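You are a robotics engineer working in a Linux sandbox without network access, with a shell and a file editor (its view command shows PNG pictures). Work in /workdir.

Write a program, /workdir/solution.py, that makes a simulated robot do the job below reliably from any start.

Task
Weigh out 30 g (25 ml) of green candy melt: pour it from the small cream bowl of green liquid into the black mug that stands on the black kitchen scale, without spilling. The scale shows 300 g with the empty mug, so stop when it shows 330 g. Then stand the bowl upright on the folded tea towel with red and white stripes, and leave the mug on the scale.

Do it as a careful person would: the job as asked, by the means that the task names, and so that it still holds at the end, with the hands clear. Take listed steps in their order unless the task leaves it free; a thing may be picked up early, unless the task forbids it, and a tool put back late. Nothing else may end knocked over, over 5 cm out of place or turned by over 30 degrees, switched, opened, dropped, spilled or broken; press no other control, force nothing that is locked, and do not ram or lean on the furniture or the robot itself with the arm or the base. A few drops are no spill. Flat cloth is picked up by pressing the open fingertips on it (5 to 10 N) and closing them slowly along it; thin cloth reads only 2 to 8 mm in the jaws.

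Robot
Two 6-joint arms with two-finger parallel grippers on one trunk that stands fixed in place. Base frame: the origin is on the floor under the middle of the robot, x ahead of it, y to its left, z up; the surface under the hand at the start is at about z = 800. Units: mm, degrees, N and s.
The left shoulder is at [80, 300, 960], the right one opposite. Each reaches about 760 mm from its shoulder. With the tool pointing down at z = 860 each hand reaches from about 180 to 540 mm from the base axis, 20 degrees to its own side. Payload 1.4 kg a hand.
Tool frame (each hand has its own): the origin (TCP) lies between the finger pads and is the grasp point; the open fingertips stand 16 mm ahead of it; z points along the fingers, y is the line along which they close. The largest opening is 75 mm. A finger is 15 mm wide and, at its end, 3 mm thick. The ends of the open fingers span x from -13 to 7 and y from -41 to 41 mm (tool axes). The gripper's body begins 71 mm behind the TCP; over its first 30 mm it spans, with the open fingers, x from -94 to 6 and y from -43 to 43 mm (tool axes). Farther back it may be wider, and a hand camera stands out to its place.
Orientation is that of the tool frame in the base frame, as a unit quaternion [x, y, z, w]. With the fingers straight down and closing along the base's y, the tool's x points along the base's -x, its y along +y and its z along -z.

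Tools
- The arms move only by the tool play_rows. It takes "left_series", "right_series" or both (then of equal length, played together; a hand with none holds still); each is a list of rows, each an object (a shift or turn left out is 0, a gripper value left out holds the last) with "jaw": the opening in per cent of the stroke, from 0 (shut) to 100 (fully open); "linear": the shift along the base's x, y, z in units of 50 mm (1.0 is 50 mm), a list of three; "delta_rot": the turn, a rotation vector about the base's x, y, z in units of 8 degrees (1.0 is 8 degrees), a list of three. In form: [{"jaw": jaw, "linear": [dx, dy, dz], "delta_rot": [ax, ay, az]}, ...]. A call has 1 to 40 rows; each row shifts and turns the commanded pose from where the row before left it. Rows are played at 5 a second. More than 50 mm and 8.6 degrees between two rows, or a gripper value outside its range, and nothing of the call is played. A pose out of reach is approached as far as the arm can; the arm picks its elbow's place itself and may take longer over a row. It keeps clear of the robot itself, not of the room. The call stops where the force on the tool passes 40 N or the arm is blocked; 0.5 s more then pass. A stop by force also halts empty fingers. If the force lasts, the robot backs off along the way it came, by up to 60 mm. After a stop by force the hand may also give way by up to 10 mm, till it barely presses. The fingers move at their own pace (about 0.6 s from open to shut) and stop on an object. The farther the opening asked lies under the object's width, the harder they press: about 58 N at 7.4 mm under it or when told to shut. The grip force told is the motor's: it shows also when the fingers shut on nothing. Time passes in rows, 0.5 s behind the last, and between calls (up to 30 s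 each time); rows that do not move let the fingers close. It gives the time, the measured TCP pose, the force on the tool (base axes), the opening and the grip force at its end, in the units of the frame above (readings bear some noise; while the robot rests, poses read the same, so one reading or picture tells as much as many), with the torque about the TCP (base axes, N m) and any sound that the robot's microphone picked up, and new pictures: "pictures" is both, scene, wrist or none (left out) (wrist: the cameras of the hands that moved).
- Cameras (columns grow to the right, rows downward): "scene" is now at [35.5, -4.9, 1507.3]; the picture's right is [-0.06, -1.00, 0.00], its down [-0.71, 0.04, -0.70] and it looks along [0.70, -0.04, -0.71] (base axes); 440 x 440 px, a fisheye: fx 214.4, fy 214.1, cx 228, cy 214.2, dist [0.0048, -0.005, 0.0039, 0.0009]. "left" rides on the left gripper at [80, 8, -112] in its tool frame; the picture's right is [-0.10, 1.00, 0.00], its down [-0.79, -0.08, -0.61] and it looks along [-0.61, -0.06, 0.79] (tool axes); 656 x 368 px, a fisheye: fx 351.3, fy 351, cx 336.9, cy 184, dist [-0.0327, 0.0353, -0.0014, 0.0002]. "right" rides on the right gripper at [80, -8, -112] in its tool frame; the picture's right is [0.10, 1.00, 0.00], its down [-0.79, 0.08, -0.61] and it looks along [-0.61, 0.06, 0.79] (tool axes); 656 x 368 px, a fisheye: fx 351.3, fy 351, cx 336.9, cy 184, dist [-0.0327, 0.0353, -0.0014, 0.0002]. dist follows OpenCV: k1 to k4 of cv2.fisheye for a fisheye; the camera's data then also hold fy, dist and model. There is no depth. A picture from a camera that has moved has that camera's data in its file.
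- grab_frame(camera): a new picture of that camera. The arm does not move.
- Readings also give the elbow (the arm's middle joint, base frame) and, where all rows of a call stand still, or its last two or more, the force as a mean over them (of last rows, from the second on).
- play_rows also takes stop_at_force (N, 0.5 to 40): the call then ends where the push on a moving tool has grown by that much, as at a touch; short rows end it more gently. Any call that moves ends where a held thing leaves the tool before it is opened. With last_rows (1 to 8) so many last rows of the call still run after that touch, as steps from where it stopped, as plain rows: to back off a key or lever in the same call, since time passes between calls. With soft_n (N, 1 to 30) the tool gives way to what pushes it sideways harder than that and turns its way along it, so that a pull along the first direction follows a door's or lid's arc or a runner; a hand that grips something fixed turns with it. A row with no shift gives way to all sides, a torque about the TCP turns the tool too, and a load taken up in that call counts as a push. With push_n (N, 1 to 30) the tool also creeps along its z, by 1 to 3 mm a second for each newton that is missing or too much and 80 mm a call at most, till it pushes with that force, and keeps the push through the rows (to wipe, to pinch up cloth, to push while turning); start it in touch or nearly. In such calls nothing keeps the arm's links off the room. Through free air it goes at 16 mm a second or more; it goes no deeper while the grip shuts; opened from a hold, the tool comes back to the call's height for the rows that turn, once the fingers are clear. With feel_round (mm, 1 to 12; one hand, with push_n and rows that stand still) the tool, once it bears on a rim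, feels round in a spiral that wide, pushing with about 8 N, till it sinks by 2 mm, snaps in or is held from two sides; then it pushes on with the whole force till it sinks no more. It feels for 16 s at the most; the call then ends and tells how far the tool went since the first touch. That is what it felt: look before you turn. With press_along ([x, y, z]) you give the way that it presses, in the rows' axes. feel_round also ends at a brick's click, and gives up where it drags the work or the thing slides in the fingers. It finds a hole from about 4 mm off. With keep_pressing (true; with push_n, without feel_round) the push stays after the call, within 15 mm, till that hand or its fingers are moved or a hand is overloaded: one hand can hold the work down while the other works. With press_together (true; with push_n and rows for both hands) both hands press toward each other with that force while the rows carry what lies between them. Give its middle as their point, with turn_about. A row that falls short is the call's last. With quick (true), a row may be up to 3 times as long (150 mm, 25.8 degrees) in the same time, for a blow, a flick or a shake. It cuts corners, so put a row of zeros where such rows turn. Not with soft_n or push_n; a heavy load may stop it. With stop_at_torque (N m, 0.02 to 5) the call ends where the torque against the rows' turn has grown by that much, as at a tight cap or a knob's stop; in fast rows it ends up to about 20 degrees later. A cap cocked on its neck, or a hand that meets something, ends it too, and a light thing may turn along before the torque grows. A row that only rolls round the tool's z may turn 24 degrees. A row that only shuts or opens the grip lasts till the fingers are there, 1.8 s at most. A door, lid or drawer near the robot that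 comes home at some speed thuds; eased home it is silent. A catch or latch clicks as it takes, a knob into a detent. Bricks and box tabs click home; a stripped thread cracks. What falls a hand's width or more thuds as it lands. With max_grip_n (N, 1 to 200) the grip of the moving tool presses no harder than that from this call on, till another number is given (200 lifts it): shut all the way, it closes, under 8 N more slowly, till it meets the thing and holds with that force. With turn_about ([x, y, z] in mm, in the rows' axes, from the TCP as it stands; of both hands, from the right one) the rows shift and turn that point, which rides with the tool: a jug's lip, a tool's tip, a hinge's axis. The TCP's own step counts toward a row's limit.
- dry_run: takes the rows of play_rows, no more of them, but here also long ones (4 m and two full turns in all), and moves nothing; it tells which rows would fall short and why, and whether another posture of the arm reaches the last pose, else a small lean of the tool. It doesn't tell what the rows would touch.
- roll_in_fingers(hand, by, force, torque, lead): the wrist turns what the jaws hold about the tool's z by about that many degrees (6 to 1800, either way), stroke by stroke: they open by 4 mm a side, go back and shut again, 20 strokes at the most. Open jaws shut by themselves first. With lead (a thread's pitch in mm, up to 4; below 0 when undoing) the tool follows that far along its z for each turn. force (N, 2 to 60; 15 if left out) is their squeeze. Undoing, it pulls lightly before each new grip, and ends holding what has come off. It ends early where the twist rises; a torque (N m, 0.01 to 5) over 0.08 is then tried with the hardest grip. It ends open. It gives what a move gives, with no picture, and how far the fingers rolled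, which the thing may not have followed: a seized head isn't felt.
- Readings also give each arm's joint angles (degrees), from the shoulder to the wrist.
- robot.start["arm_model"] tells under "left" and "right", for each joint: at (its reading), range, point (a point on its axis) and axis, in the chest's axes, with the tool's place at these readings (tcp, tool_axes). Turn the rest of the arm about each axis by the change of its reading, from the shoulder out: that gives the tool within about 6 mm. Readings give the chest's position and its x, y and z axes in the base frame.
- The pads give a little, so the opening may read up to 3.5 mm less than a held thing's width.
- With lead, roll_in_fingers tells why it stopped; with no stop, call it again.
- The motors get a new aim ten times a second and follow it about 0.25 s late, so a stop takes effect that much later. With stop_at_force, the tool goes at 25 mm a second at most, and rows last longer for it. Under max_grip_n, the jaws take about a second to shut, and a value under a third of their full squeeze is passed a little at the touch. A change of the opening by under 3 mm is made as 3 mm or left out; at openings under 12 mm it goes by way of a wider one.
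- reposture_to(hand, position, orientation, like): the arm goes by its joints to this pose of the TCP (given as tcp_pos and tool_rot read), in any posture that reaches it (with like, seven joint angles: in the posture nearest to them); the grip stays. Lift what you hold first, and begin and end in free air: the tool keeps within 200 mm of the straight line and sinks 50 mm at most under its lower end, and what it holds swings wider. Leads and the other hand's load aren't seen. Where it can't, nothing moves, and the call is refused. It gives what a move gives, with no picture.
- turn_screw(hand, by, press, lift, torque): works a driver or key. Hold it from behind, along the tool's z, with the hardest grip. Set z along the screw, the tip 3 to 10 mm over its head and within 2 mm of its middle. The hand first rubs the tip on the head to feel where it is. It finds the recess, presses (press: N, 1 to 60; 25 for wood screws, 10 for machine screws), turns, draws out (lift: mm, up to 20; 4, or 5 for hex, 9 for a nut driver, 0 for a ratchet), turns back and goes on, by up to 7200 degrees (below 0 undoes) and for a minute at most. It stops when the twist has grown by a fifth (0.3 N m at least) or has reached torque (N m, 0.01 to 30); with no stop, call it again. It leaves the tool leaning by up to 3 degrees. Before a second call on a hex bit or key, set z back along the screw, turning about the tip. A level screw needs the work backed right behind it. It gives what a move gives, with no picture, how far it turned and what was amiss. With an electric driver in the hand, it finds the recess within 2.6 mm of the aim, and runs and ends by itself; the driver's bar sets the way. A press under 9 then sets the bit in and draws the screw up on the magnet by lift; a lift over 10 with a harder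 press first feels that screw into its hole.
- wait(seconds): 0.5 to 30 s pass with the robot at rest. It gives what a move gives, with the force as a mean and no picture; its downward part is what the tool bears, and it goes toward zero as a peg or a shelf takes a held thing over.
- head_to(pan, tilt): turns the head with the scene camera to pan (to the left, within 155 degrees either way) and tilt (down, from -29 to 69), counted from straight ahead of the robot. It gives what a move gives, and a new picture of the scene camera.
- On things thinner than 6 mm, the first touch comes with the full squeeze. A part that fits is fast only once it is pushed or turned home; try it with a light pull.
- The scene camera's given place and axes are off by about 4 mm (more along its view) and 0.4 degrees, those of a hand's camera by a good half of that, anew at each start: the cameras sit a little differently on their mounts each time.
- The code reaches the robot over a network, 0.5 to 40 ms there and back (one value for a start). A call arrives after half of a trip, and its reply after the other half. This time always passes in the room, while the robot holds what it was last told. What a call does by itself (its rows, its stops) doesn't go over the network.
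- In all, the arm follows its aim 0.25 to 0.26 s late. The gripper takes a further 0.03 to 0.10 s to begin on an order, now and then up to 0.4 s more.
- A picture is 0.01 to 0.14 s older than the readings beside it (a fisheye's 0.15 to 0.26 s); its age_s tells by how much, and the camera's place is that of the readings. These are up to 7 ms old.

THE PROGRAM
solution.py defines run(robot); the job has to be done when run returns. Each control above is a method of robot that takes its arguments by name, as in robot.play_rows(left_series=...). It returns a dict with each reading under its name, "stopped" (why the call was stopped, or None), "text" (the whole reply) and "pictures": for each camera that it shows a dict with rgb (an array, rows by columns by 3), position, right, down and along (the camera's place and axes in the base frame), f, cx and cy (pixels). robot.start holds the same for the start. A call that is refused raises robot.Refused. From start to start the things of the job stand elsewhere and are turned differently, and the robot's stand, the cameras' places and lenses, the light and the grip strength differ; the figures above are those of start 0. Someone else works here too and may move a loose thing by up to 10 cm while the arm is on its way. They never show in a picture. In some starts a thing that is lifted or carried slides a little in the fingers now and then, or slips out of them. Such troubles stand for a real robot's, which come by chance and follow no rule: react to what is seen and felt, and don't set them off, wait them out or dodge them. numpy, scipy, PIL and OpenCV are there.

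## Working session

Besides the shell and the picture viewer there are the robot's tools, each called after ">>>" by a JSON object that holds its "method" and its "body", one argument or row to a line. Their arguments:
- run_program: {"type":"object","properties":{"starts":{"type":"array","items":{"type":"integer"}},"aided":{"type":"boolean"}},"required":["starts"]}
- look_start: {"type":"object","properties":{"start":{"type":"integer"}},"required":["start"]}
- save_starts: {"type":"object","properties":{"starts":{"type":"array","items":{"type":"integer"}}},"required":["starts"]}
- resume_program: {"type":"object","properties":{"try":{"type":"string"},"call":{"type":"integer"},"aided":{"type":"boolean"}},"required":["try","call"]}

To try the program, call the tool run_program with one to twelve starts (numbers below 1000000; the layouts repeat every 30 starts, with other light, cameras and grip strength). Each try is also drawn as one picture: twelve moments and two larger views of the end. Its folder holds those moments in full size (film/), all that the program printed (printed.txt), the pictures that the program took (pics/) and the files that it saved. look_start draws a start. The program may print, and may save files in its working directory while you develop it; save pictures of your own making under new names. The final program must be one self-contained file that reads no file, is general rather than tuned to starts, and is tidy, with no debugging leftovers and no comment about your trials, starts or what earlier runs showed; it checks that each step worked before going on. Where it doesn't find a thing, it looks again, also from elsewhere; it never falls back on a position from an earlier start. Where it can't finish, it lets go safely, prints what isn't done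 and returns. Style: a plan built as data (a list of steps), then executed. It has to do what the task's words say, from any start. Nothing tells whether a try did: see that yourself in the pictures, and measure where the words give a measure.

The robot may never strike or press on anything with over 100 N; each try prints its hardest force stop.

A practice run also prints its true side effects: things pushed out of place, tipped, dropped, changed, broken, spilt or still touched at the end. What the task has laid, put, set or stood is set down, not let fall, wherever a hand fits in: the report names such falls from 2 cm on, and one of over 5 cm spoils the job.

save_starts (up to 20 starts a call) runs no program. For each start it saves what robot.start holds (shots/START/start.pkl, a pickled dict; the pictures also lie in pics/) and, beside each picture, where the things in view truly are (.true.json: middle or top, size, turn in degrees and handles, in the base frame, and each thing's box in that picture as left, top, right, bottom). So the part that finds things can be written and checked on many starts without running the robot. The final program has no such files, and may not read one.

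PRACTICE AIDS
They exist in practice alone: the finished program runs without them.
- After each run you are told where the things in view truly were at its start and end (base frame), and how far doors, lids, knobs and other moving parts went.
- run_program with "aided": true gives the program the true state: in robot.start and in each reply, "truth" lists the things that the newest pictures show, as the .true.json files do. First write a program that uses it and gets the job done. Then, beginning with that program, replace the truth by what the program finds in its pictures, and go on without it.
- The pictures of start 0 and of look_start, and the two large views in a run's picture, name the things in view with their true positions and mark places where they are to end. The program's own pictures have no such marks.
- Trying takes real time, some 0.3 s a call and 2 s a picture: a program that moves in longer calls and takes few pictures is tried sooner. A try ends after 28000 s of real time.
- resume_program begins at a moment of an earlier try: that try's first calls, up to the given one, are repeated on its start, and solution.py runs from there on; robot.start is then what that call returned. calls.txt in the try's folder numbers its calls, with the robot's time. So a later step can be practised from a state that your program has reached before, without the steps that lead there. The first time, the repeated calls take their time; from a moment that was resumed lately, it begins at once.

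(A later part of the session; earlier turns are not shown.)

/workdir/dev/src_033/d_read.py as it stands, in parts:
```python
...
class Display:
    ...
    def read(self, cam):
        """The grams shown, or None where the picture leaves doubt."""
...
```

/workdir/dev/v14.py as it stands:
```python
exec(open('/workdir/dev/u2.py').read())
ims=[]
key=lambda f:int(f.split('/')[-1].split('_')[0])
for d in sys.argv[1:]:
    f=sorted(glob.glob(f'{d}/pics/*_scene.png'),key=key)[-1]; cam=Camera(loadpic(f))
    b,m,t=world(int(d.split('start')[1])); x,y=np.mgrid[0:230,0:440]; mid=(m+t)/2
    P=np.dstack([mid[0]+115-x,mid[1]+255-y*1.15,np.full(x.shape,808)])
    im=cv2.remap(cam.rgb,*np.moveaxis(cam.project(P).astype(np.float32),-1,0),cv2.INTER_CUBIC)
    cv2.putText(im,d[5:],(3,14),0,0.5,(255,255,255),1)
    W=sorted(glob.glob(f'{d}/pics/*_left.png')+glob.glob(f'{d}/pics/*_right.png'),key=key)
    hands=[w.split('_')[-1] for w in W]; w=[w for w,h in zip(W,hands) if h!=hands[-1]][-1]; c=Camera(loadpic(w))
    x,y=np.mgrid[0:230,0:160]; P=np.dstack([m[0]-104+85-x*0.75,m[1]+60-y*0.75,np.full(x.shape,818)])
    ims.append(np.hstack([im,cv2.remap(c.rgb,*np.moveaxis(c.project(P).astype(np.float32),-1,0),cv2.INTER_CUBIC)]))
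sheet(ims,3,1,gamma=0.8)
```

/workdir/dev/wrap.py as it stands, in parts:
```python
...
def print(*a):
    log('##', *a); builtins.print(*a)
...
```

>>> {"method": "run_program", "body": {
  "starts": [4051,4054,4057,4060,4063,4066,4069,4072,4075,4078]
}}

```text
start 4051: the program ran to its end; ended at 205 s after 204 calls; force stops 0; side effects: none; picture: runs/034_start4051/film.png
truly, at the start (base frame, mm): small bowl middle [710.0, 47.0, 820.0], turned 106.0 degrees; mug middle [403.0, -168.0, 865.0], turned -90.0 degrees; folded tea towel middle [381.0, 138.0, 808.0], turned -150.0 degrees; right eye of the bomb middle [424.0, 393.0, 866.0], turned -136.0 degrees; left eye of the bomb middle [422.0, 411.0, 866.0], turned -99.0 degrees; chocolate bomb with eyes middle [426.0, 403.0, 833.0], turned -110.0 degrees; paper case of the bomb with eyes middle [425.0, 400.0, 814.0], turned -90.0 degrees; food brush middle [315.0, 400.0, 803.0], turned -90.0 degrees; kitchen scale tare button middle [299.0, -205.0, 819.0], slid to -0.0 (shut 0.0, open 2.0); kitchen scale middle [385.0, -150.0, 809.0], turned -90.0 degrees; round-tip piping bag middle [519.0, -488.0, 820.0]; grass piping nozzle middle [601.0, -394.0, 814.0], turned -177.0 degrees; skeleton hand ornament middle [648.0, 218.0, 821.0], turned -90.0 degrees; grass-tip piping bag middle [602.0, -488.0, 821.0]; short flameless candle middle [698.0, -188.0, 875.0], turned -50.0 degrees; remote off button middle [566.0, 570.0, 815.0], slid to -0.0 (shut 0.0, open 2.0)
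truly, at the end (base frame, mm): small bowl middle [376.0, 132.0, 836.0], turned 70.0 degrees; mug middle [403.0, -168.0, 865.0], turned -90.0 degrees; folded tea towel middle [381.0, 138.0, 808.0], turned -150.0 degrees; left eye of the bomb middle [422.0, 411.0, 866.0], turned -99.0 degrees; right eye of the bomb middle [424.0, 393.0, 866.0], turned -136.0 degrees; food brush middle [315.0, 400.0, 803.0], turned -90.0 degrees; chocolate bomb with eyes middle [426.0, 403.0, 833.0], turned -110.0 degrees; paper case of the bomb with eyes middle [425.0, 400.0, 814.0], turned -90.0 degrees; kitchen scale tare button middle [299.0, -205.0, 819.0], slid to -0.0 (shut 0.0, open 2.0); round piping nozzle middle [522.0, -394.0, 814.0], turned -4.0 degrees; round-tip piping bag middle [519.0, -488.0, 820.0]; kitchen scale middle [385.0, -150.0, 809.0], turned -90.0 degrees; grass piping nozzle middle [601.0, -394.0, 814.0], turned -177.0 degrees; grass-tip piping bag middle [602.0, -488.0, 821.0]; remote off button middle [566.0, 570.0, 815.0], slid to -0.0 (shut 0.0, open 2.0); candle remote middle [580.0, 570.0, 807.0], turned -90.0 degrees
truly, parts that move: kitchen scale tare button slides from 0 (shut) to 2 (open) mm: -0 at the start, -0 to -0 on the way, -0 at the end; remote off button slides from 0 (shut) to 2 (open) mm: -0 at the start, -0 to -0 on the way, -0 at the end; remote on button slides from 0 (shut) to 2 (open) mm: -0 at the start, -0 to -0 on the way, -0 at the end
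Done: the scale shows 331 g and the bowl stands on the towel.

start 4054: the program ran to its end; ended at 263 s after 259 calls; force stops 0; side effects: none; picture: runs/034_start4054/film.png
truly, at the start (base frame, mm): small bowl middle [762.0, 140.0, 820.0], turned -115.0 degrees; mug middle [453.0, -68.0, 865.0], turned -90.0 degrees; folded tea towel middle [380.0, 205.0, 808.0], turned 24.0 degrees; round piping nozzle middle [572.0, -294.0, 814.0], turned -4.0 degrees; round-tip piping bag middle [569.0, -388.0, 820.0]; kitchen scale tare button middle [349.0, -105.0, 819.0], slid to -0.0 (shut 0.0, open 2.0); right eye of the bomb middle [474.0, 493.0, 866.0], turned -136.0 degrees; food brush middle [365.0, 500.0, 803.0], turned -90.0 degrees; chocolate bomb with eyes middle [476.0, 503.0, 833.0], turned -110.0 degrees; left eye of the bomb middle [472.0, 511.0, 866.0], turned -99.0 degrees; paper case of the bomb with eyes middle [475.0, 500.0, 814.0], turned -90.0 degrees; kitchen scale middle [435.0, -50.0, 809.0], turned -90.0 degrees; grass piping nozzle middle [651.0, -294.0, 814.0], turned -177.0 degrees; grass-tip piping bag middle [652.0, -388.0, 821.0]; skeleton hand ornament middle [698.0, 318.0, 821.0], turned -90.0 degrees; eye dish middle [755.0, -310.0, 807.0], turned -90.0 degrees
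truly, at the end (base frame, mm): small bowl middle [370.0, 208.0, 836.0], turned -158.0 degrees; mug middle [453.0, -68.0, 865.0], turned -90.0 degrees; folded tea towel middle [380.0, 205.0, 808.0], turned 24.0 degrees; food brush middle [365.0, 500.0, 803.0], turned -90.0 degrees; chocolate bomb with eyes middle [476.0, 503.0, 833.0], turned -110.0 degrees; paper case of the bomb with eyes middle [475.0, 500.0, 814.0], turned -90.0 degrees; round-tip piping bag middle [569.0, -388.0, 820.0]; round piping nozzle middle [572.0, -294.0, 814.0], turned -4.0 degrees; kitchen scale tare button middle [349.0, -105.0, 819.0], slid to -0.0 (shut 0.0, open 2.0); grass-tip piping bag middle [652.0, -388.0, 821.0]; grass piping nozzle middle [651.0, -294.0, 814.0], turned -177.0 degrees; kitchen scale middle [435.0, -50.0, 809.0], turned -90.0 degrees; teaspoon middle [630.0, -570.0, 807.0], turned 0.0 degrees
truly, parts that move: kitchen scale tare button slides from 0 (shut) to 2 (open) mm: -0 at the start, -0 to -0 on the way, -0 at the end
Done: the scale shows 331 g and the bowl stands on the towel.

start 4057: the program ran to its end; ended at 217 s after 209 calls; force stops 0; side effects: none; picture: runs/034_start4057/film.png
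truly, at the start (base frame, mm): small bowl middle [765.0, 131.0, 820.0], turned -80.0 degrees; mug middle [453.0, -68.0, 865.0], turned -90.0 degrees; folded tea towel middle [429.0, 288.0, 808.0], turned 16.0 degrees; round piping nozzle middle [572.0, -294.0, 814.0], turned -4.0 degrees; round-tip piping bag middle [569.0, -388.0, 820.0]; right eye of the bomb middle [474.0, 493.0, 866.0], turned -136.0 degrees; food brush middle [365.0, 500.0, 803.0], turned -90.0 degrees; kitchen scale tare button middle [349.0, -105.0, 819.0], slid to -0.0 (shut 0.0, open 2.0); chocolate bomb with eyes middle [476.0, 503.0, 833.0], turned -110.0 degrees; left eye of the bomb middle [472.0, 511.0, 866.0], turned -99.0 degrees; paper case of the bomb with eyes middle [475.0, 500.0, 814.0], turned -90.0 degrees; grass piping nozzle middle [651.0, -294.0, 814.0], turned -177.0 degrees; kitchen scale middle [435.0, -50.0, 809.0], turned -90.0 degrees; grass-tip piping bag middle [652.0, -388.0, 821.0]; skeleton hand ornament middle [698.0, 318.0, 821.0], turned -90.0 degrees; eye dish middle [755.0, -310.0, 807.0], turned -90.0 degrees
truly, at the end (base frame, mm): small bowl middle [433.0, 294.0, 836.0], turned -105.0 degrees; mug middle [453.0, -68.0, 865.0], turned -90.0 degrees; folded tea towel middle [429.0, 288.0, 808.0], turned 16.0 degrees; food brush middle [365.0, 500.0, 803.0], turned -90.0 degrees; chocolate bomb with eyes middle [476.0, 503.0, 833.0], turned -110.0 degrees; paper case of the bomb with eyes middle [475.0, 500.0, 814.0], turned -90.0 degrees; round-tip piping bag middle [569.0, -388.0, 820.0]; round piping nozzle middle [572.0, -294.0, 814.0], turned -4.0 degrees; kitchen scale tare button middle [349.0, -105.0, 819.0], slid to -0.0 (shut 0.0, open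 2.0); grass-tip piping bag middle [652.0, -388.0, 821.0]; grass piping nozzle middle [651.0, -294.0, 814.0], turned -177.0 degrees; kitchen scale middle [435.0, -50.0, 809.0], turned -90.0 degrees; teaspoon middle [630.0, -570.0, 807.0], turned 0.0 degrees; skeleton hand ornament middle [698.0, 318.0, 821.0], turned -90.0 degrees
truly, parts that move: kitchen scale tare button slides from 0 (shut) to 2 (open) mm: -0 at the start, -0 to -0 on the way, -0 at the end; remote off button slides from 0 (shut) to 2 (open) mm: -0 at the start, -0 to -0 on the way, -0 at the end; remote on button slides from 0 (shut) to 2 (open) mm: -0 at the start, -0 to -0 on the way, -0 at the end
Done: the scale shows 332 g and the bowl stands on the towel.

start 4060: the program ran to its end; ended at 238 s after 221 calls; force stops 0; side effects: none; picture: runs/034_start4060/film.png
truly, at the start (base frame, mm): small bowl middle [674.0, -85.0, 820.0], turned -93.0 degrees; mug middle [353.0, -268.0, 865.0], turned -90.0 degrees; folded tea towel middle [280.0, 33.0, 808.0], turned 66.0 degrees; right eye of the bomb middle [374.0, 293.0, 866.0], turned -136.0 degrees; left eye of the bomb middle [372.0, 311.0, 866.0], turned -99.0 degrees; chocolate bomb with eyes middle [376.0, 303.0, 833.0], turned -110.0 degrees; paper case of the bomb with eyes middle [375.0, 300.0, 814.0], turned -90.0 degrees; short flameless candle middle [648.0, -288.0, 875.0], turned -50.0 degrees; food brush middle [265.0, 300.0, 803.0], turned -90.0 degrees; kitchen scale middle [335.0, -250.0, 809.0], turned -90.0 degrees; round piping nozzle middle [472.0, -494.0, 814.0], turned -4.0 degrees; remote off button middle [516.0, 470.0, 815.0], slid to -0.0 (shut 0.0, open 2.0); grass piping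 nozzle middle [551.0, -494.0, 814.0], turned -177.0 degrees; candle remote middle [530.0, 470.0, 807.0], turned -90.0 degrees; remote on button middle [551.0, 470.0, 815.0], slid to -0.0 (shut 0.0, open 2.0); candy eye middle [631.0, -498.0, 806.0], turned 40.0 degrees
truly, at the end (base frame, mm): small bowl middle [286.0, 38.0, 836.0], turned -36.0 degrees; mug middle [353.0, -268.0, 865.0], turned -90.0 degrees; folded tea towel middle [280.0, 33.0, 808.0], turned 66.0 degrees; kitchen scale tare button middle [249.0, -305.0, 819.0], slid to -0.0 (shut 0.0, open 2.0); chocolate bomb with eyes middle [376.0, 303.0, 833.0], turned -110.0 degrees; paper case of the bomb with eyes middle [375.0, 300.0, 814.0], turned -90.0 degrees; food brush middle [265.0, 300.0, 803.0], turned -90.0 degrees; kitchen scale middle [335.0, -250.0, 809.0], turned -90.0 degrees; round piping nozzle middle [472.0, -494.0, 814.0], turned -4.0 degrees; candle remote middle [530.0, 470.0, 807.0], turned -90.0 degrees; round-tip piping bag middle [469.0, -588.0, 820.0]; grass piping nozzle middle [551.0, -494.0, 814.0], turned -177.0 degrees; sponge middle [495.0, 620.0, 816.0]; grass-tip piping bag middle [552.0, -588.0, 821.0]; soiled paper case middle [610.0, 525.0, 814.0], turned -50.0 degrees; short flameless candle middle [648.0, -288.0, 875.0], turned -50.0 degrees
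truly, parts that move: remote off button slides from 0 (shut) to 2 (open) mm: -0 at the start, -0 to -0 on the way, -0 at the end; remote on button slides from 0 (shut) to 2 (open) mm: -0 at the start, -0 to -0 on the way, -0 at the end; kitchen scale tare button slides from 0 (shut) to 2 (open) mm: -0 at the start, -0 to -0 on the way, -0 at the end; dial turns from 0 (shut) to 355 (open) degrees: 0 at the start, 0 to 0 on the way, 0 at the end
Done: the scale shows 332 g and the bowl stands on the towel.

start 4063: the program ran to its end; ended at 261 s after 252 calls; force stops 0; side effects: none; picture: runs/034_start4063/film.png
truly, at the start (base frame, mm): small bowl middle [691.0, 8.0, 820.0], turned 11.0 degrees; mug middle [503.0, -118.0, 865.0], turned -90.0 degrees; folded tea towel middle [435.0, 210.0, 808.0], turned -20.0 degrees; kitchen scale tare button middle [399.0, -155.0, 819.0], slid to -0.0 (shut 0.0, open 2.0); food brush middle [415.0, 450.0, 803.0], turned -90.0 degrees; left eye of the bomb middle [522.0, 461.0, 866.0], turned -99.0 degrees; chocolate bomb with eyes middle [526.0, 453.0, 833.0], turned -110.0 degrees; paper case of the bomb with eyes middle [525.0, 450.0, 814.0], turned -90.0 degrees; kitchen scale middle [485.0, -100.0, 809.0], turned -90.0 degrees; round-tip piping bag middle [619.0, -438.0, 820.0]; grass piping nozzle middle [701.0, -344.0, 814.0], turned -177.0 degrees; grass-tip piping bag middle [702.0, -438.0, 821.0]; skeleton hand ornament middle [748.0, 268.0, 821.0], turned -90.0 degrees; eye dish middle [805.0, -360.0, 807.0], turned -90.0 degrees; remote off button middle [666.0, 620.0, 815.0], slid to -0.0 (shut 0.0, open 2.0); candle remote middle [680.0, 620.0, 807.0], turned -90.0 degrees
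truly, at the end (base frame, mm): small bowl middle [431.0, 215.0, 836.0], turned 23.0 degrees; mug middle [503.0, -118.0, 865.0], turned -90.0 degrees; folded tea towel middle [435.0, 210.0, 808.0], turned -20.0 degrees; chocolate bomb with eyes middle [526.0, 453.0, 833.0], turned -110.0 degrees; paper case of the bomb with eyes middle [525.0, 450.0, 814.0], turned -90.0 degrees; kitchen scale tare button middle [399.0, -155.0, 819.0], slid to -0.0 (shut 0.0, open 2.0); round-tip piping bag middle [619.0, -438.0, 820.0]; round piping nozzle middle [622.0, -344.0, 814.0], turned -4.0 degrees; kitchen scale middle [485.0, -100.0, 809.0], turned -90.0 degrees; grass-tip piping bag middle [702.0, -438.0, 821.0]; grass piping nozzle middle [701.0, -344.0, 814.0], turned -177.0 degrees
truly, parts that move: kitchen scale tare button slides from 0 (shut) to 2 (open) mm: -0 at the start, -0 to -0 on the way, -0 at the end; remote off button slides from 0 (shut) to 2 (open) mm: -0 at the start, -0 to -0 on the way, -0 at the end
Done: the scale shows 331 g and the bowl stands on the towel.

start 4066: the program ran to its end; ended at 202 s after 195 calls; force stops 0; side effects: none; picture: runs/034_start4066/film.png
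truly, at the start (base frame, mm): small bowl middle [711.0, 107.0, 820.0], turned 26.0 degrees; mug middle [453.0, -118.0, 865.0], turned -90.0 degrees; folded tea towel middle [381.0, 103.0, 808.0], turned -106.0 degrees; kitchen scale tare button middle [349.0, -155.0, 819.0], slid to -0.0 (shut 0.0, open 2.0); right eye of the bomb middle [474.0, 443.0, 866.0], turned -136.0 degrees; food brush middle [365.0, 450.0, 803.0], turned -90.0 degrees; left eye of the bomb middle [472.0, 461.0, 866.0], turned -99.0 degrees; chocolate bomb with eyes middle [476.0, 453.0, 833.0], turned -110.0 degrees; paper case of the bomb with eyes middle [475.0, 450.0, 814.0], turned -90.0 degrees; round piping nozzle middle [572.0, -344.0, 814.0], turned -4.0 degrees; kitchen scale middle [435.0, -100.0, 809.0], turned -90.0 degrees; round-tip piping bag middle [569.0, -438.0, 820.0]; grass piping nozzle middle [651.0, -344.0, 814.0], turned -177.0 degrees; grass-tip piping bag middle [652.0, -438.0, 821.0]; skeleton hand ornament middle [698.0, 268.0, 821.0], turned -90.0 degrees; eye dish middle [755.0, -360.0, 807.0], turned -90.0 degrees
truly, at the end (base frame, mm): small bowl middle [373.0, 94.0, 836.0], turned 0.0 degrees; mug middle [453.0, -118.0, 865.0], turned -90.0 degrees; folded tea towel middle [381.0, 103.0, 808.0], turned -106.0 degrees; food brush middle [365.0, 450.0, 803.0], turned -90.0 degrees; chocolate bomb with eyes middle [476.0, 453.0, 833.0], turned -110.0 degrees; paper case of the bomb with eyes middle [475.0, 450.0, 814.0], turned -90.0 degrees; kitchen scale tare button middle [349.0, -155.0, 819.0], slid to -0.0 (shut 0.0, open 2.0); round-tip piping bag middle [569.0, -438.0, 820.0]; round piping nozzle middle [572.0, -344.0, 814.0], turned -4.0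 degrees; kitchen scale middle [435.0, -100.0, 809.0], turned -90.0 degrees; grass-tip piping bag middle [652.0, -438.0, 821.0]; grass piping nozzle middle [651.0, -344.0, 814.0], turned -177.0 degrees; candle remote middle [630.0, 620.0, 807.0], turned -90.0 degrees
truly, parts that move: kitchen scale tare button slides from 0 (shut) to 2 (open) mm: -0 at the start, -0 to -0 on the way, -0 at the end; remote off button slides from 0 (shut) to 2 (open) mm: -0 at the start, -0 to -0 on the way, -0 at the end
Done: the scale shows 329 g and the bowl stands on the towel.

start 4069: the program ran to its end; ended at 229 s after 204 calls; force stops 0; side effects: none; picture: runs/034_start4069/film.png
truly, at the start (base frame, mm): small bowl middle [652.0, -100.0, 820.0], turned 112.0 degrees; mug middle [453.0, -218.0, 865.0], turned -90.0 degrees; folded tea towel middle [412.0, 124.0, 808.0], turned 158.0 degrees; right eye of the bomb middle [474.0, 343.0, 866.0], turned -136.0 degrees; kitchen scale tare button middle [349.0, -255.0, 819.0], slid to -0.0 (shut 0.0, open 2.0); food brush middle [365.0, 350.0, 803.0], turned -90.0 degrees; chocolate bomb with eyes middle [476.0, 353.0, 833.0], turned -110.0 degrees; paper case of the bomb with eyes middle [475.0, 350.0, 814.0], turned -90.0 degrees; kitchen scale middle [435.0, -200.0, 809.0], turned -90.0 degrees; round piping nozzle middle [572.0, -444.0, 814.0], turned -4.0 degrees; round-tip piping bag middle [569.0, -538.0, 820.0]; grass piping nozzle middle [651.0, -444.0, 814.0], turned -177.0 degrees; remote off button middle [616.0, 520.0, 815.0], slid to -0.0 (shut 0.0, open 2.0); candle remote middle [630.0, 520.0, 807.0], turned -90.0 degrees; skeleton hand ornament middle [698.0, 168.0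, 821.0], turned -90.0 degrees; remote on button middle [651.0, 520.0, 815.0], slid to -0.0 (shut 0.0, open 2.0)
truly, at the end (base frame, mm): small bowl middle [413.0, 130.0, 836.0], turned 147.0 degrees; mug middle [453.0, -218.0, 865.0], turned -90.0 degrees; folded tea towel middle [412.0, 124.0, 808.0], turned 158.0 degrees; food brush middle [365.0, 350.0, 803.0], turned -90.0 degrees; kitchen scale tare button middle [349.0, -255.0, 819.0], slid to -0.0 (shut 0.0, open 2.0); chocolate bomb with eyes middle [476.0, 353.0, 833.0], turned -110.0 degrees; paper case of the bomb with eyes middle [475.0, 350.0, 814.0], turned -90.0 degrees; kitchen scale middle [435.0, -200.0, 809.0], turned -90.0 degrees; round piping nozzle middle [572.0, -444.0, 814.0], turned -4.0 degrees; round-tip piping bag middle [569.0, -538.0, 820.0]; grass piping nozzle middle [651.0, -444.0, 814.0], turned -177.0 degrees; candle remote middle [630.0, 520.0, 807.0], turned -90.0 degrees; grass-tip piping bag middle [652.0, -538.0, 821.0]; sponge middle [595.0, 670.0, 816.0]
truly, parts that move: kitchen scale tare button slides from 0 (shut) to 2 (open) mm: -0 at the start, -0 to -0 on the way, -0 at the end; remote off button slides from 0 (shut) to 2 (open) mm: -0 at the start, -0 to -0 on the way, -0 at the end; remote on button slides from 0 (shut) to 2 (open) mm: -0 at the start, -0 to -0 on the way, -0 at the end
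Done: the scale shows 331 g and the bowl stands on the towel.

start 4072: the program ran to its end; ended at 244 s after 231 calls; force stops 0; side effects: none; picture: runs/034_start4072/film.png
truly, at the start (base frame, mm): small bowl middle [612.0, -50.0, 820.0], turned -33.0 degrees; mug middle [403.0, -168.0, 865.0], turned -90.0 degrees; folded tea towel middle [366.0, 140.0, 808.0], turned 175.0 degrees; right eye of the bomb middle [424.0, 393.0, 866.0], turned -136.0 degrees; left eye of the bomb middle [422.0, 411.0, 866.0], turned -99.0 degrees; chocolate bomb with eyes middle [426.0, 403.0, 833.0], turned -110.0 degrees; paper case of the bomb with eyes middle [425.0, 400.0, 814.0], turned -90.0 degrees; food brush middle [315.0, 400.0, 803.0], turned -90.0 degrees; kitchen scale tare button middle [299.0, -205.0, 819.0], slid to -0.0 (shut 0.0, open 2.0); kitchen scale middle [385.0, -150.0, 809.0], turned -90.0 degrees; round piping nozzle middle [522.0, -394.0, 814.0], turned -4.0 degrees; round-tip piping bag middle [519.0, -488.0, 820.0]; grass piping nozzle middle [601.0, -394.0, 814.0], turned -177.0 degrees; skeleton hand ornament middle [648.0, 218.0, 821.0], turned -90.0 degrees; grass-tip piping bag middle [602.0, -488.0, 821.0]; short flameless candle middle [698.0, -188.0, 875.0], turned -50.0 degrees
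truly, at the end (base frame, mm): small bowl middle [357.0, 130.0, 836.0], turned -21.0 degrees; mug middle [403.0, -168.0, 865.0], turned -90.0 degrees; folded tea towel middle [366.0, 140.0, 808.0], turned 175.0 degrees; left eye of the bomb middle [422.0, 411.0, 866.0], turned -99.0 degrees; right eye of the bomb middle [424.0, 393.0, 866.0], turned -136.0 degrees; food brush middle [315.0, 400.0, 803.0], turned -90.0 degrees; chocolate bomb with eyes middle [426.0, 403.0, 833.0], turned -110.0 degrees; paper case of the bomb with eyes middle [425.0, 400.0, 814.0], turned -90.0 degrees; kitchen scale tare button middle [299.0, -205.0, 819.0], slid to -0.0 (shut 0.0, open 2.0); round piping nozzle middle [522.0, -394.0, 814.0], turned -4.0 degrees; round-tip piping bag middle [519.0, -488.0, 820.0]; kitchen scale middle [385.0, -150.0, 809.0], turned -90.0 degrees; grass piping nozzle middle [601.0, -394.0, 814.0], turned -177.0 degrees; grass-tip piping bag middle [602.0, -488.0, 821.0]; remote off button middle [566.0, 570.0, 815.0], slid to -0.0 (shut 0.0, open 2.0); candle remote middle [580.0, 570.0, 807.0], turned -90.0 degrees
truly, parts that move: kitchen scale tare button slides from 0 (shut) to 2 (open) mm: -0 at the start, -0 to -0 on the way, -0 at the end; remote off button slides from 0 (shut) to 2 (open) mm: -0 at the start, -0 to -0 on the way, -0 at the end
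Done: the scale shows 330 g and the bowl stands on the towel.

start 4075: the program ran to its end; ended at 215 s after 195 calls; force stops 0; side effects: none; picture: runs/034_start4075/film.png
truly, at the start (base frame, mm): small bowl middle [710.0, -46.0, 820.0], turned 19.0 degrees; mug middle [403.0, -218.0, 865.0], turned -90.0 degrees; folded tea towel middle [318.0, 82.0, 808.0], turned -148.0 degrees; left eye of the bomb middle [422.0, 361.0, 866.0], turned -99.0 degrees; kitchen scale tare button middle [299.0, -255.0, 819.0], slid to -0.0 (shut 0.0, open 2.0); chocolate bomb with eyes middle [426.0, 353.0, 833.0], turned -110.0 degrees; paper case of the bomb with eyes middle [425.0, 350.0, 814.0], turned -90.0 degrees; food brush middle [315.0, 350.0, 803.0], turned -90.0 degrees; kitchen scale middle [385.0, -200.0, 809.0], turned -90.0 degrees; remote off button middle [566.0, 520.0, 815.0], slid to -0.0 (shut 0.0, open 2.0); skeleton hand ornament middle [648.0, 168.0, 821.0], turned -90.0 degrees; candle remote middle [580.0, 520.0, 807.0], turned -90.0 degrees; remote on button middle [601.0, 520.0, 815.0], slid to -0.0 (shut 0.0, open 2.0); round-tip piping bag middle [519.0, -538.0, 820.0]; grass piping nozzle middle [601.0, -444.0, 814.0], turned -177.0 degrees; grass-tip piping bag middle [602.0, -538.0, 821.0]
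truly, at the end (base frame, mm): small bowl middle [306.0, 79.0, 836.0], turned 86.0 degrees; mug middle [403.0, -218.0, 865.0], turned -90.0 degrees; folded tea towel middle [318.0, 82.0, 808.0], turned -148.0 degrees; food brush middle [315.0, 350.0, 803.0], turned -90.0 degrees; chocolate bomb with eyes middle [426.0, 353.0, 833.0], turned -110.0 degrees; paper case of the bomb with eyes middle [425.0, 350.0, 814.0], turned -90.0 degrees; kitchen scale tare button middle [299.0, -255.0, 819.0], slid to -0.0 (shut 0.0, open 2.0); kitchen scale middle [385.0, -200.0, 809.0], turned -90.0 degrees; round piping nozzle middle [522.0, -444.0, 814.0], turned -4.0 degrees; round-tip piping bag middle [519.0, -538.0, 820.0]; grass piping nozzle middle [601.0, -444.0, 814.0], turned -177.0 degrees; candle remote middle [580.0, 520.0, 807.0], turned -90.0 degrees; grass-tip piping bag middle [602.0, -538.0, 821.0]; soiled paper case middle [660.0, 575.0, 814.0], turned -50.0 degrees; skeleton hand ornament middle [648.0, 168.0, 821.0], turned -90.0 degrees; short flameless candle middle [698.0, -238.0, 875.0], turned -50.0 degrees
truly, parts that move: kitchen scale tare button slides from 0 (shut) to 2 (open) mm: -0 at the start, -0 to -0 on the way, -0 at the end; remote off button slides from 0 (shut) to 2 (open) mm: -0 at the start, -0 to -0 on the way, -0 at the end; remote on button slides from 0 (shut) to 2 (open) mm: -0 at the start, -0 to -0 on the way, -0 at the end
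Done: the scale shows 331 g and the bowl stands on the towel.

start 4078: the program ran to its end; ended at 217 s after 206 calls; force stops 0; side effects: none; picture: runs/034_start4078/film.png
truly, at the start (base frame, mm): small bowl middle [709.0, -42.0, 820.0], turned -45.0 degrees; mug middle [453.0, -268.0, 865.0], turned -90.0 degrees; folded tea towel middle [425.0, 85.0, 808.0], turned 18.0 degrees; kitchen scale tare button middle [349.0, -305.0, 819.0], slid to -0.0 (shut 0.0, open 2.0); left eye of the bomb middle [472.0, 311.0, 866.0], turned -99.0 degrees; right eye of the bomb middle [474.0, 293.0, 866.0], turned -136.0 degrees; food brush middle [365.0, 300.0, 803.0], turned -90.0 degrees; chocolate bomb with eyes middle [476.0, 303.0, 833.0], turned -110.0 degrees; paper case of the bomb with eyes middle [475.0, 300.0, 814.0], turned -90.0 degrees; kitchen scale middle [435.0, -250.0, 809.0], turned -90.0 degrees; remote off button middle [616.0, 470.0, 815.0], slid to -0.0 (shut 0.0, open 2.0); candle remote middle [630.0, 470.0, 807.0], turned -90.0 degrees; round piping nozzle middle [572.0, -494.0, 814.0], turned -4.0 degrees; skeleton hand ornament middle [698.0, 118.0, 821.0], turned -90.0 degrees; sponge middle [595.0, 620.0, 816.0]; soiled paper case middle [710.0, 525.0, 814.0], turned -50.0 degrees
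truly, at the end (base frame, mm): small bowl middle [417.0, 101.0, 836.0], turned -4.0 degrees; mug middle [453.0, -268.0, 865.0], turned -90.0 degrees; folded tea towel middle [425.0, 85.0, 808.0], turned 18.0 degrees; kitchen scale tare button middle [349.0, -305.0, 819.0], slid to -0.0 (shut 0.0, open 2.0); food brush middle [365.0, 300.0, 803.0], turned -90.0 degrees; chocolate bomb with eyes middle [476.0, 303.0, 833.0], turned -110.0 degrees; paper case of the bomb with eyes middle [475.0, 300.0, 814.0], turned -90.0 degrees; kitchen scale middle [435.0, -250.0, 809.0], turned -90.0 degrees; round piping nozzle middle [572.0, -494.0, 814.0], turned -4.0 degrees; round-tip piping bag middle [569.0, -588.0, 820.0]; candle remote middle [630.0, 470.0, 807.0], turned -90.0 degrees; sponge middle [595.0, 620.0, 816.0]; grass piping nozzle middle [651.0, -494.0, 814.0], turned -177.0 degrees; grass-tip piping bag middle [652.0, -588.0, 821.0]
truly, parts that move: kitchen scale tare button slides from 0 (shut) to 2 (open) mm: -0 at the start, -0 to -0 on the way, -0 at the end; remote off button slides from 0 (shut) to 2 (open) mm: -0 at the start, -0 to -0 on the way, -0 at the end; remote on button slides from 0 (shut) to 2 (open) mm: -0 at the start, -0 to -0 on the way, -0 at the end
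Done: the scale shows 330 g and the bowl stands on the towel.
```

```bash
cd /workdir; cat dev/t56.py; for r in 034_start4057 034_start4060; do echo $r; python3 dev/t56.py $r; done
```

```text
exec(open('/workdir/dev/u2.py').read())
run=sys.argv[1]; key=lambda f:int(f.split('/')[-1].split('_')[0])
b,m,t=world(int(run.split('start')[1]))
W=[f for f in sorted(glob.glob(f'/workdir/runs/{run}/pics/*.png'),key=key) if key(f)>0]
holder=[f for f in W if 'scene' not in f][0].split('_')[-1][:-4]
calls=[l.split() for l in open(f'/workdir/runs/{run}/calls.txt')]; pc=[c for c in calls if c[3] in('grab_frame','head_to')]
print(len(W),len(pc),holder)
D=Display(pose(m+[-104,-1,-95])); s=''
for f,c in zip(W,pc):
    prev=calls[int(c[0])-2][3]
    if 'scene' in f: s+=' [scene %s]'%c[1]
    elif holder in f: s+=' <H%d t%s>'%(key(f),c[1])
    else:
        g=D.read(Camera(loadpic(f))); s+=' %s%s'%(g,'w' if prev=='wait' else '')
print(s)
034_start4057
82 82 left
 [scene 11.7] <H12 t21.5> <H16 t27.5> <H19 t31.3> <H23 t33.4> <H26 t37.1> <H31 t43.1> <H39 t56.8> 300w 300w 300 300 300 300 300 300 300 300 300 300 300 300 304 310 314 315 316 316 317 318 321 322 323 324 322 319 319 320 325 320w 320w <H121 t110.0> 320 320 320 320 325 327 327 328 323 323 323 323 324 330 326w 326w 326 326 326 326 326 327 332 329w 329w 329 329 329 329 329 329 330 332w 332w 332w 332w [scene 181.3] <H215 t182.3> [scene 192.8] [scene 217.2]
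034_start4060
87 87 right
 [scene 13.6] <H12 t25.4> <H16 t30.5> <H19 t34.4> <H23 t36.4> <H26 t39.9> <H31 t45.7> <H39 t62.9> 300w 300w 300 300 300 300 300 300 300 301 303 304w 304w <H77 t98.3> 305 305 306 307 309 307 310 312 313 313 314 315 316 317 318 319 319 320 320 321 322 323 323 324 324 325 321w 321w 321 321 321 325 326 326 327 322 322 322 327 323w 323w 323 323 323 323 323 323 323 323 323 323 323 322 330 329w 329w 334 332w 332w 332w 332w [scene 201.7] <H228 t202.8> [scene 213.6] [scene 238.3]
```

```bash
cd /workdir; python3 dev/v14.py runs/034_*
```

```text
(no output)
```

View /workdir/v/m.png

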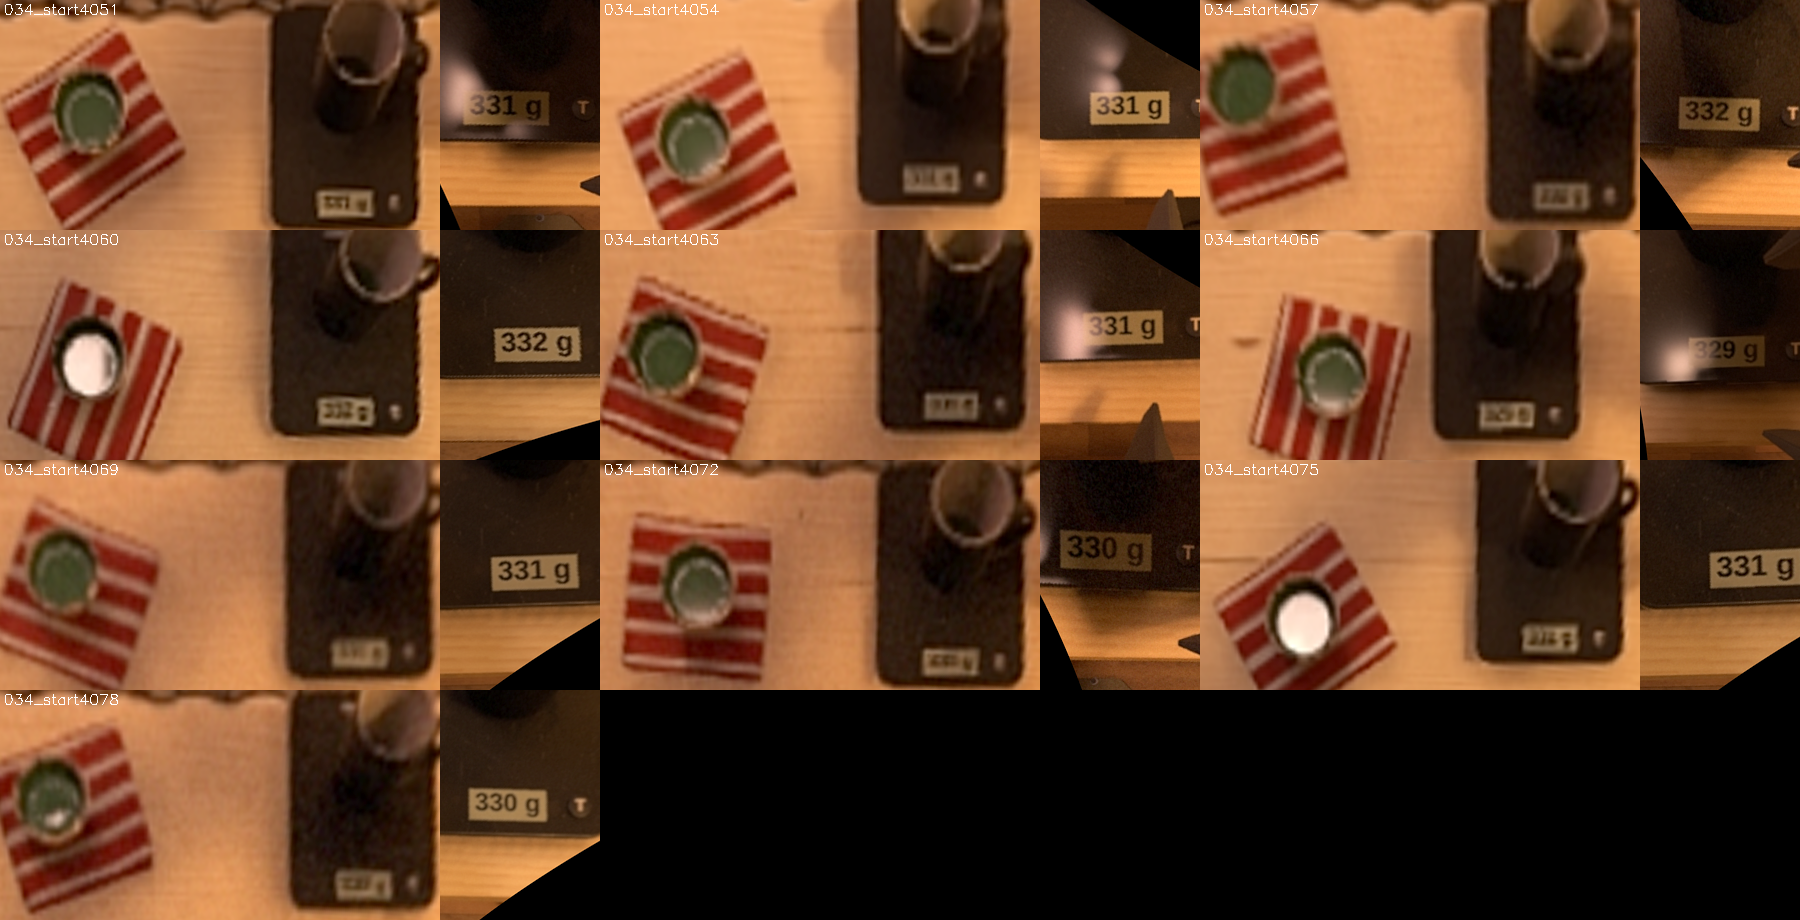

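```bash
cd /workdir; mkdir -p v/r; ls -d runs/029_* runs/033_* runs/034_* | sed 's#runs/##' | xargs -P 6 -I{} sh -c 'OMP_NUM_THREADS=1 python3 dev/t56.py {} 2>&1 | tail -1 > v/r/{}.txt'; for f in v/r/*.txt; do python3 - $f <<'E'
import sys,re
s=open(sys.argv[1]).read()
s=re.sub(r'\[scene [^\]]*\]|<H[^>]*>','',s).split()
out=[];cur=[];last=None
for w in s:
    if w.endswith('w'):
        if cur: out.append('(%d:%s)'%(len(cur),','.join(c[1:] for c in cur[-3:]))); cur=[]; last=None
        if w!=last: out.append(w[:-1])
        last=w
    else: cur.append(w)
print(sys.argv[1][4:-4],' '.join(out))
E
done; nproc
```

```text
029_start2010 300 (28:24,25,26) 322 (10:23,29,30) 326 (5:26,26,31) 327 (9:28,29,35) 331
029_start2013 300 (37:27,27,28) 324 (8:29,30,30) 326 (7:26,27,32) 328 (5:28,28,33) 329 (1:30) 330
029_start2014 300 (34:27,27,28) 323 (8:24,29,30) 326 (6:27,27,29) 327 (8:28,28,33) 330
029_start2015 300 (38:24,24,25) 326 (8:27,28,33) 329 (9:29,29,29) 329
029_start2017 300 (26:22,18,23) 320 (7:27,29,30) 325 (7:26,27,27) 328 (7:29,29,30) 330
029_start2022 300 (26:23,19,24) 320 (16:25,25,23) 326 (6:26,26,32) 328 (9:one,29,30) 330
029_start2023 300 (1:00) 300 (51:25,25,26) 322 (10:29,24,29) 325 (6:25,28,31) 327 (15:27,27,33) 331
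029_start2030 300 (31:17,17,22) 319 (11:23,23,28) 325 (7:25,26,33) 329 (5:29,29,30) 330
029_start2035 300 (30:24,25,25) 321 (18:31,31,32) 327 (8:28,28,33) 329 (1:30) 330
029_start2038 300 (40:27,27,28) 324 (8:24,24,24) 324 (19:24,29,30) 326 (5:26,26,27) 327 (13:27,28,32) 328 (8:28,28,32) 329 (6:29,29,33) 330
033_start4020 300 (18:13,one,one) 312 (13:20,23,24) 320 (12:24,24,25) 325 (12:29,29,30) 330
033_start4023 300 (40:27,27,28) 324 (5:25,25,31) 327 (3:27,27,32) 328 (1:32) 328 (7:28,28,32) 328 (2:28,33) 329 (8:29,29,29) 330
033_start4026 300 (40:27,27,28) 324 (10:24,24,29) 325 (5:25,29,31) 327 (4:27,28,33) 329 (9:29,29,29) 330
033_start4029 300 (34:25,26,27) 323 (8:28,29,30) 326 (7:27,27,32) 329 (3:29,29,28) 330
033_start4032 300 (20:15,15,16) 313 (19:28,28,30) 326 (10:29,29,30) 330
033_start4035 300 (14:03,05,07) 308 (24:29,29,30) 326 (2:26,29) 326 (14:27,28,32) 329 (2:29,34) 330
033_start4038 300 (40:24,24,25) 325 (11:29,29,30) 330
033_start4041 300 (16:05,11,13) 311 (22:26,27,28) 324 (7:24,25,31) 328 (3:28,28,32) 329 (5:29,29,25) 330
033_start4044 300 (19:15,one,one) 313 (8:21,17,22) 318 (7:17,25,27) 323 (6:23,24,30) 326 (4:26,26,31) 327 (7:27,28,33) 329 (5:29,29,30) 330 331
033_start4047 300 (28:21,17,23) 321 (14:31,31,26) 326 (7:27,23,32) 328 (9:29,29,30) 331
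034_start4051 300 (35:27,27,28) 324 (20:24,24,31) 329 (1:34) 331
034_start4054 300 (16:06,08,10) 308 (28:29,29,30) 326 (14:26,27,32) 328 (14:28,28,33) 331
034_start4057 300 (29:19,20,25) 320 (14:23,24,30) 326 (7:26,27,32) 329 (7:29,29,30) 332
034_start4060 300 (9:00,01,03) 304 (26:24,24,25) 321 (11:22,22,27) 323 (13:23,22,30) 329 (1:34) 332
034_start4063 300 (39:27,27,28) 323 (12:30,26,30) 327 (1:27) 327 (5:27,28,32) 328 (7:28,28,33) 329 (7:29,29,34) 331
034_start4066 300 (36:28,29,30) 326 (8:26,27,33) 329 (9:29,29,29) 329
034_start4069 300 (26:19,23,25) 321 (6:22,27,29) 325 (8:25,26,32) 328 (4:28,28,31) 329 (6:29,29,30) 331
034_start4072 300 (35:26,25,27) 323 (15:31,31,32) 328 (1:31) 329 (9:29,29,29) 329 330
034_start4075 300 (24:20,21,22) 319 (17:31,31,32) 328 (10:29,29,34) 331
034_start4078 300 (37:27,27,28) 324 (13:31,31,27) 328 (6:28,29,34) 330
2
```

```bash
cd /workdir; cat dev/wrap.py; cat dev/t55.py; sed -n 1,400p runs/034_start4057/calls.txt | sed -n 150,190p | tr '\n' ';'
```

```text
# ======== development wrapper
import pickle, builtins, time, traceback
np.set_printoptions(precision=1, suppress=True, linewidth=200)
def log(*a):
    with open('log.txt', 'a') as f: builtins.print(*a, file=f)
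def print(*a):
    log('##', *a); builtins.print(*a)
_S = dict(n=0, link=None, job=None, quiet=False)
def _tr(name='small bowl'):
    return [(t['centre'], t['yaw'], t['tilt']) for t in _S['link'].readings.get('truth', []) if t['name'] == name]
_call = Link.call
def call(self, control, **kw):
    _S['link'] = self
    r = _call(self, control, **kw); _S['n'] += 1
    if r.get('pictures') and not _S['quiet']:
        pickle.dump({k: v for k, v in self.readings.items() if k != 'arm_model'}, open(f"rep{_S['n']:03d}.pkl", 'wb'))
    for k in r:
        if 'out of reach' in k: log(_S['n'], 'SHORT', r[k])
    if r.get('stopped'): log(_S['n'], 'STOPPED', r['stopped'], r.get('text', '')[:300])
    return r
Link.call = call
_locate = locate
def locate(cam, T, outline, span, **kw):
    M, s = _locate(cam, T, outline, span, **kw)
    pickle.dump(dict(cam=cam.__dict__, T=T, M=M, outline=outline.__name__, span=span, kw=kw, s=s), open(f"fit{_S['n']:03d}{outline.__name__[0]}.pkl", 'wb'))
    log(_S['n'], outline.__name__[:4], span, 'fit %.2f' % s, 'at', M[:3, 3], 'd', M[:3, 3] - T[:3, 3], 'tilt', M[:2, 2] * 57.3, apply(M, [0, 0, -19.5]) if outline is bowl_outline else '', _tr('small bowl' if outline is bowl_outline else 'mug'))
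    return M, s
def _wrap(cls, name, after):
    f = getattr(cls, name)
    def g(self, *a, **k):
        r = f(self, *a, **k); after(self, r, *a); return r
    g.__name__ = name
    setattr(cls, name, g)
def _arm(tag):
    return lambda a, r, *x: log(_S['n'], tag, a.hand, 'p', a.pose[:3, 3], 'lag', a.aim[:3, 3] - a.pose[:3, 3], 'q4 %.0f' % a.q[2], 'w', a.width, 'F', a.reading('force'))
_lh = locate_held
def locate_held(cam, T, tool):
    M, s = _lh(cam, T, tool); B = np.linalg.inv(M) @ tool
    pickle.dump(dict(cam=cam.__dict__, T=T, M=M, outline='bowl_outline', span=0, tool=tool, s=s), open(f"fit{_S['n']:03d}h.pkl", 'wb'))
    w = min(_S['link'].readings[h + '_width'] for h in ('left', 'right'))
    log(_S['n'], 't%.0f HELD fit %.2f w %.1f depth %.1f lean %.1f slope %.1f tilt %.1f' % (_S['link'].readings['clock'], s, w, pinch_depth(B), np.degrees(np.arctan2(-B[2, 0], -B[2, 2])), np.degrees(np.arcsin(abs(B[2, 1]))), np.degrees(np.arccos(M[2, 2]))), 'd', M[:3, 3] - T[:3, 3], _tr())
    return M, s
for n in ('nudge', 'trim', 'set_jaws', 'swing'): _wrap(Arm, n, _arm(n))
_wrap(Arm, 'line', lambda a, r, goal, speed=0, *x: speed == 15 and _S['job'].holder and _arm('line')(a, r))
_wrap(Job, '__init__', lambda j, r, *x: _S.update(job=j))
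_wrap(Job, 'survey', lambda j, r: log(_S['n'], 'survey bowl', j.bowl, 'mug', j.mug, 'towel', j.towel[:3, 3], 'scale', j.scale[:3, 3], np.array(j.candles).round().tolist()))
def _carry(j, r, B, *x):
    H = j.held_pose()
    _S['carry'] = '%d t%.1f carry tilt %.1f/%.1f err %s sag %s w %.1f q4 %.0f' % (_S['n'], j.link.readings['clock'], math.degrees(math.acos(min(1, B[2, 2]))), math.degrees(math.acos(min(1, H[2, 2]))), H[:3, 3] - B[:3, 3], j.sag, j.holder.width, j.holder.q[2])
    if not _S['quiet']: log(_S['carry'])
_wrap(Job, 'steer', _carry)
_wrap(Job, 'read_scale', lambda j, r: log(_S['carry'] if _S['quiet'] else _S['n'], '->', r))
_stream = Job.stream
def stream(self, rise, *a):
    log('stream to', rise)
    _S['quiet'] = True
    try: return _stream(self, rise, *a)
    finally: _S['quiet'] = False
Job.stream = stream
_pg = plan_grasp
def plan_grasp(*a):
    r = _pg(*a); log('grasp', r[0].hand, r[1], round(r[2])); return r

_wrap(Job, 'choose_way', lambda j, r: log(_S['n'], 'way back', round(abs(j.pour_way - j.pour_yaw) - 90)))
import glob,re,sys
rows=[]
for d in sorted(glob.glob('runs/02[0-9]*')+glob.glob('runs/03*')):
    try: L=open(d+'/log.txt').read().splitlines()
    except: continue
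    out=[];rest=None;cur=None
    for l in L:
        if l.startswith('stream to'):
            cur=dict(start=rest,shown=[],tilts=[],real=[],t=[]);out.append(cur)
        elif '->' in l:
            v=l.split()[-1]
            if 'carry' in l and cur is not None:
                m=re.search(r't([\d.]+) carry tilt ([\d.]+)/([\d.]+)',l)
                if m: cur['shown'].append(v);cur['tilts'].append(float(m.group(2)));cur['real'].append(float(m.group(3)));cur['t'].append(float(m.group(1)))
            else:
                rest=v
                if cur is not None and cur['shown']: cur['end']=v
    out=[c for c in out if c['shown']]
    for p,c in zip(out,out[1:]):
        try:
            if int(c['start'])>=326: rows.append((int(c['start']),int(c['end'])-int(c['start']),d[5:],'prev +%d @%.1f'%(int(p['end'])-int(p['start']),p['tilts'][-1]),'d %.1f..%.1f'%(c['tilts'][0]-p['tilts'][-1],c['tilts'][-1]-p['tilts'][-1]),' '.join('%+d'%(int(v)-int(c['start'])) if v!='None' else '?' for v in c['shown'][-14:])))
        except Exception as e: pass
for r in sorted(rows): print(*r)
150 141.0 s grab_frame;151 141.9 s play_rows;152 141.9 s grab_frame;153 142.9 s play_rows;154 142.9 s grab_frame;155 144.6 s play_rows;156 148.1 s wait;157 149.6 s wait;158 149.6 s grab_frame;159 151.3 s wait;160 151.3 s grab_frame;161 154.0 s play_rows;162 154.8 s play_rows;163 154.8 s grab_frame;164 155.7 s play_rows;165 155.7 s grab_frame;166 156.5 s play_rows;167 156.6 s grab_frame;168 157.4 s play_rows;169 157.4 s grab_frame;170 158.3 s play_rows;171 158.3 s grab_frame;172 159.2 s play_rows;173 159.2 s grab_frame;174 160.0 s play_rows;175 160.1 s grab_frame;176 161.7 s play_rows;177 165.2 s wait;178 166.8 s wait;179 166.8 s grab_frame;180 168.4 s wait;181 168.4 s grab_frame;182 171.5 s play_rows;183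 173.1 s wait;184 173.1 s grab_frame;185 174.7 s wait;186 174.8 s grab_frame;187 181.3 s play_rows;188 181.3 s grab_frame;189 182.3 s wait;190 182.3 s grab_frame;
```

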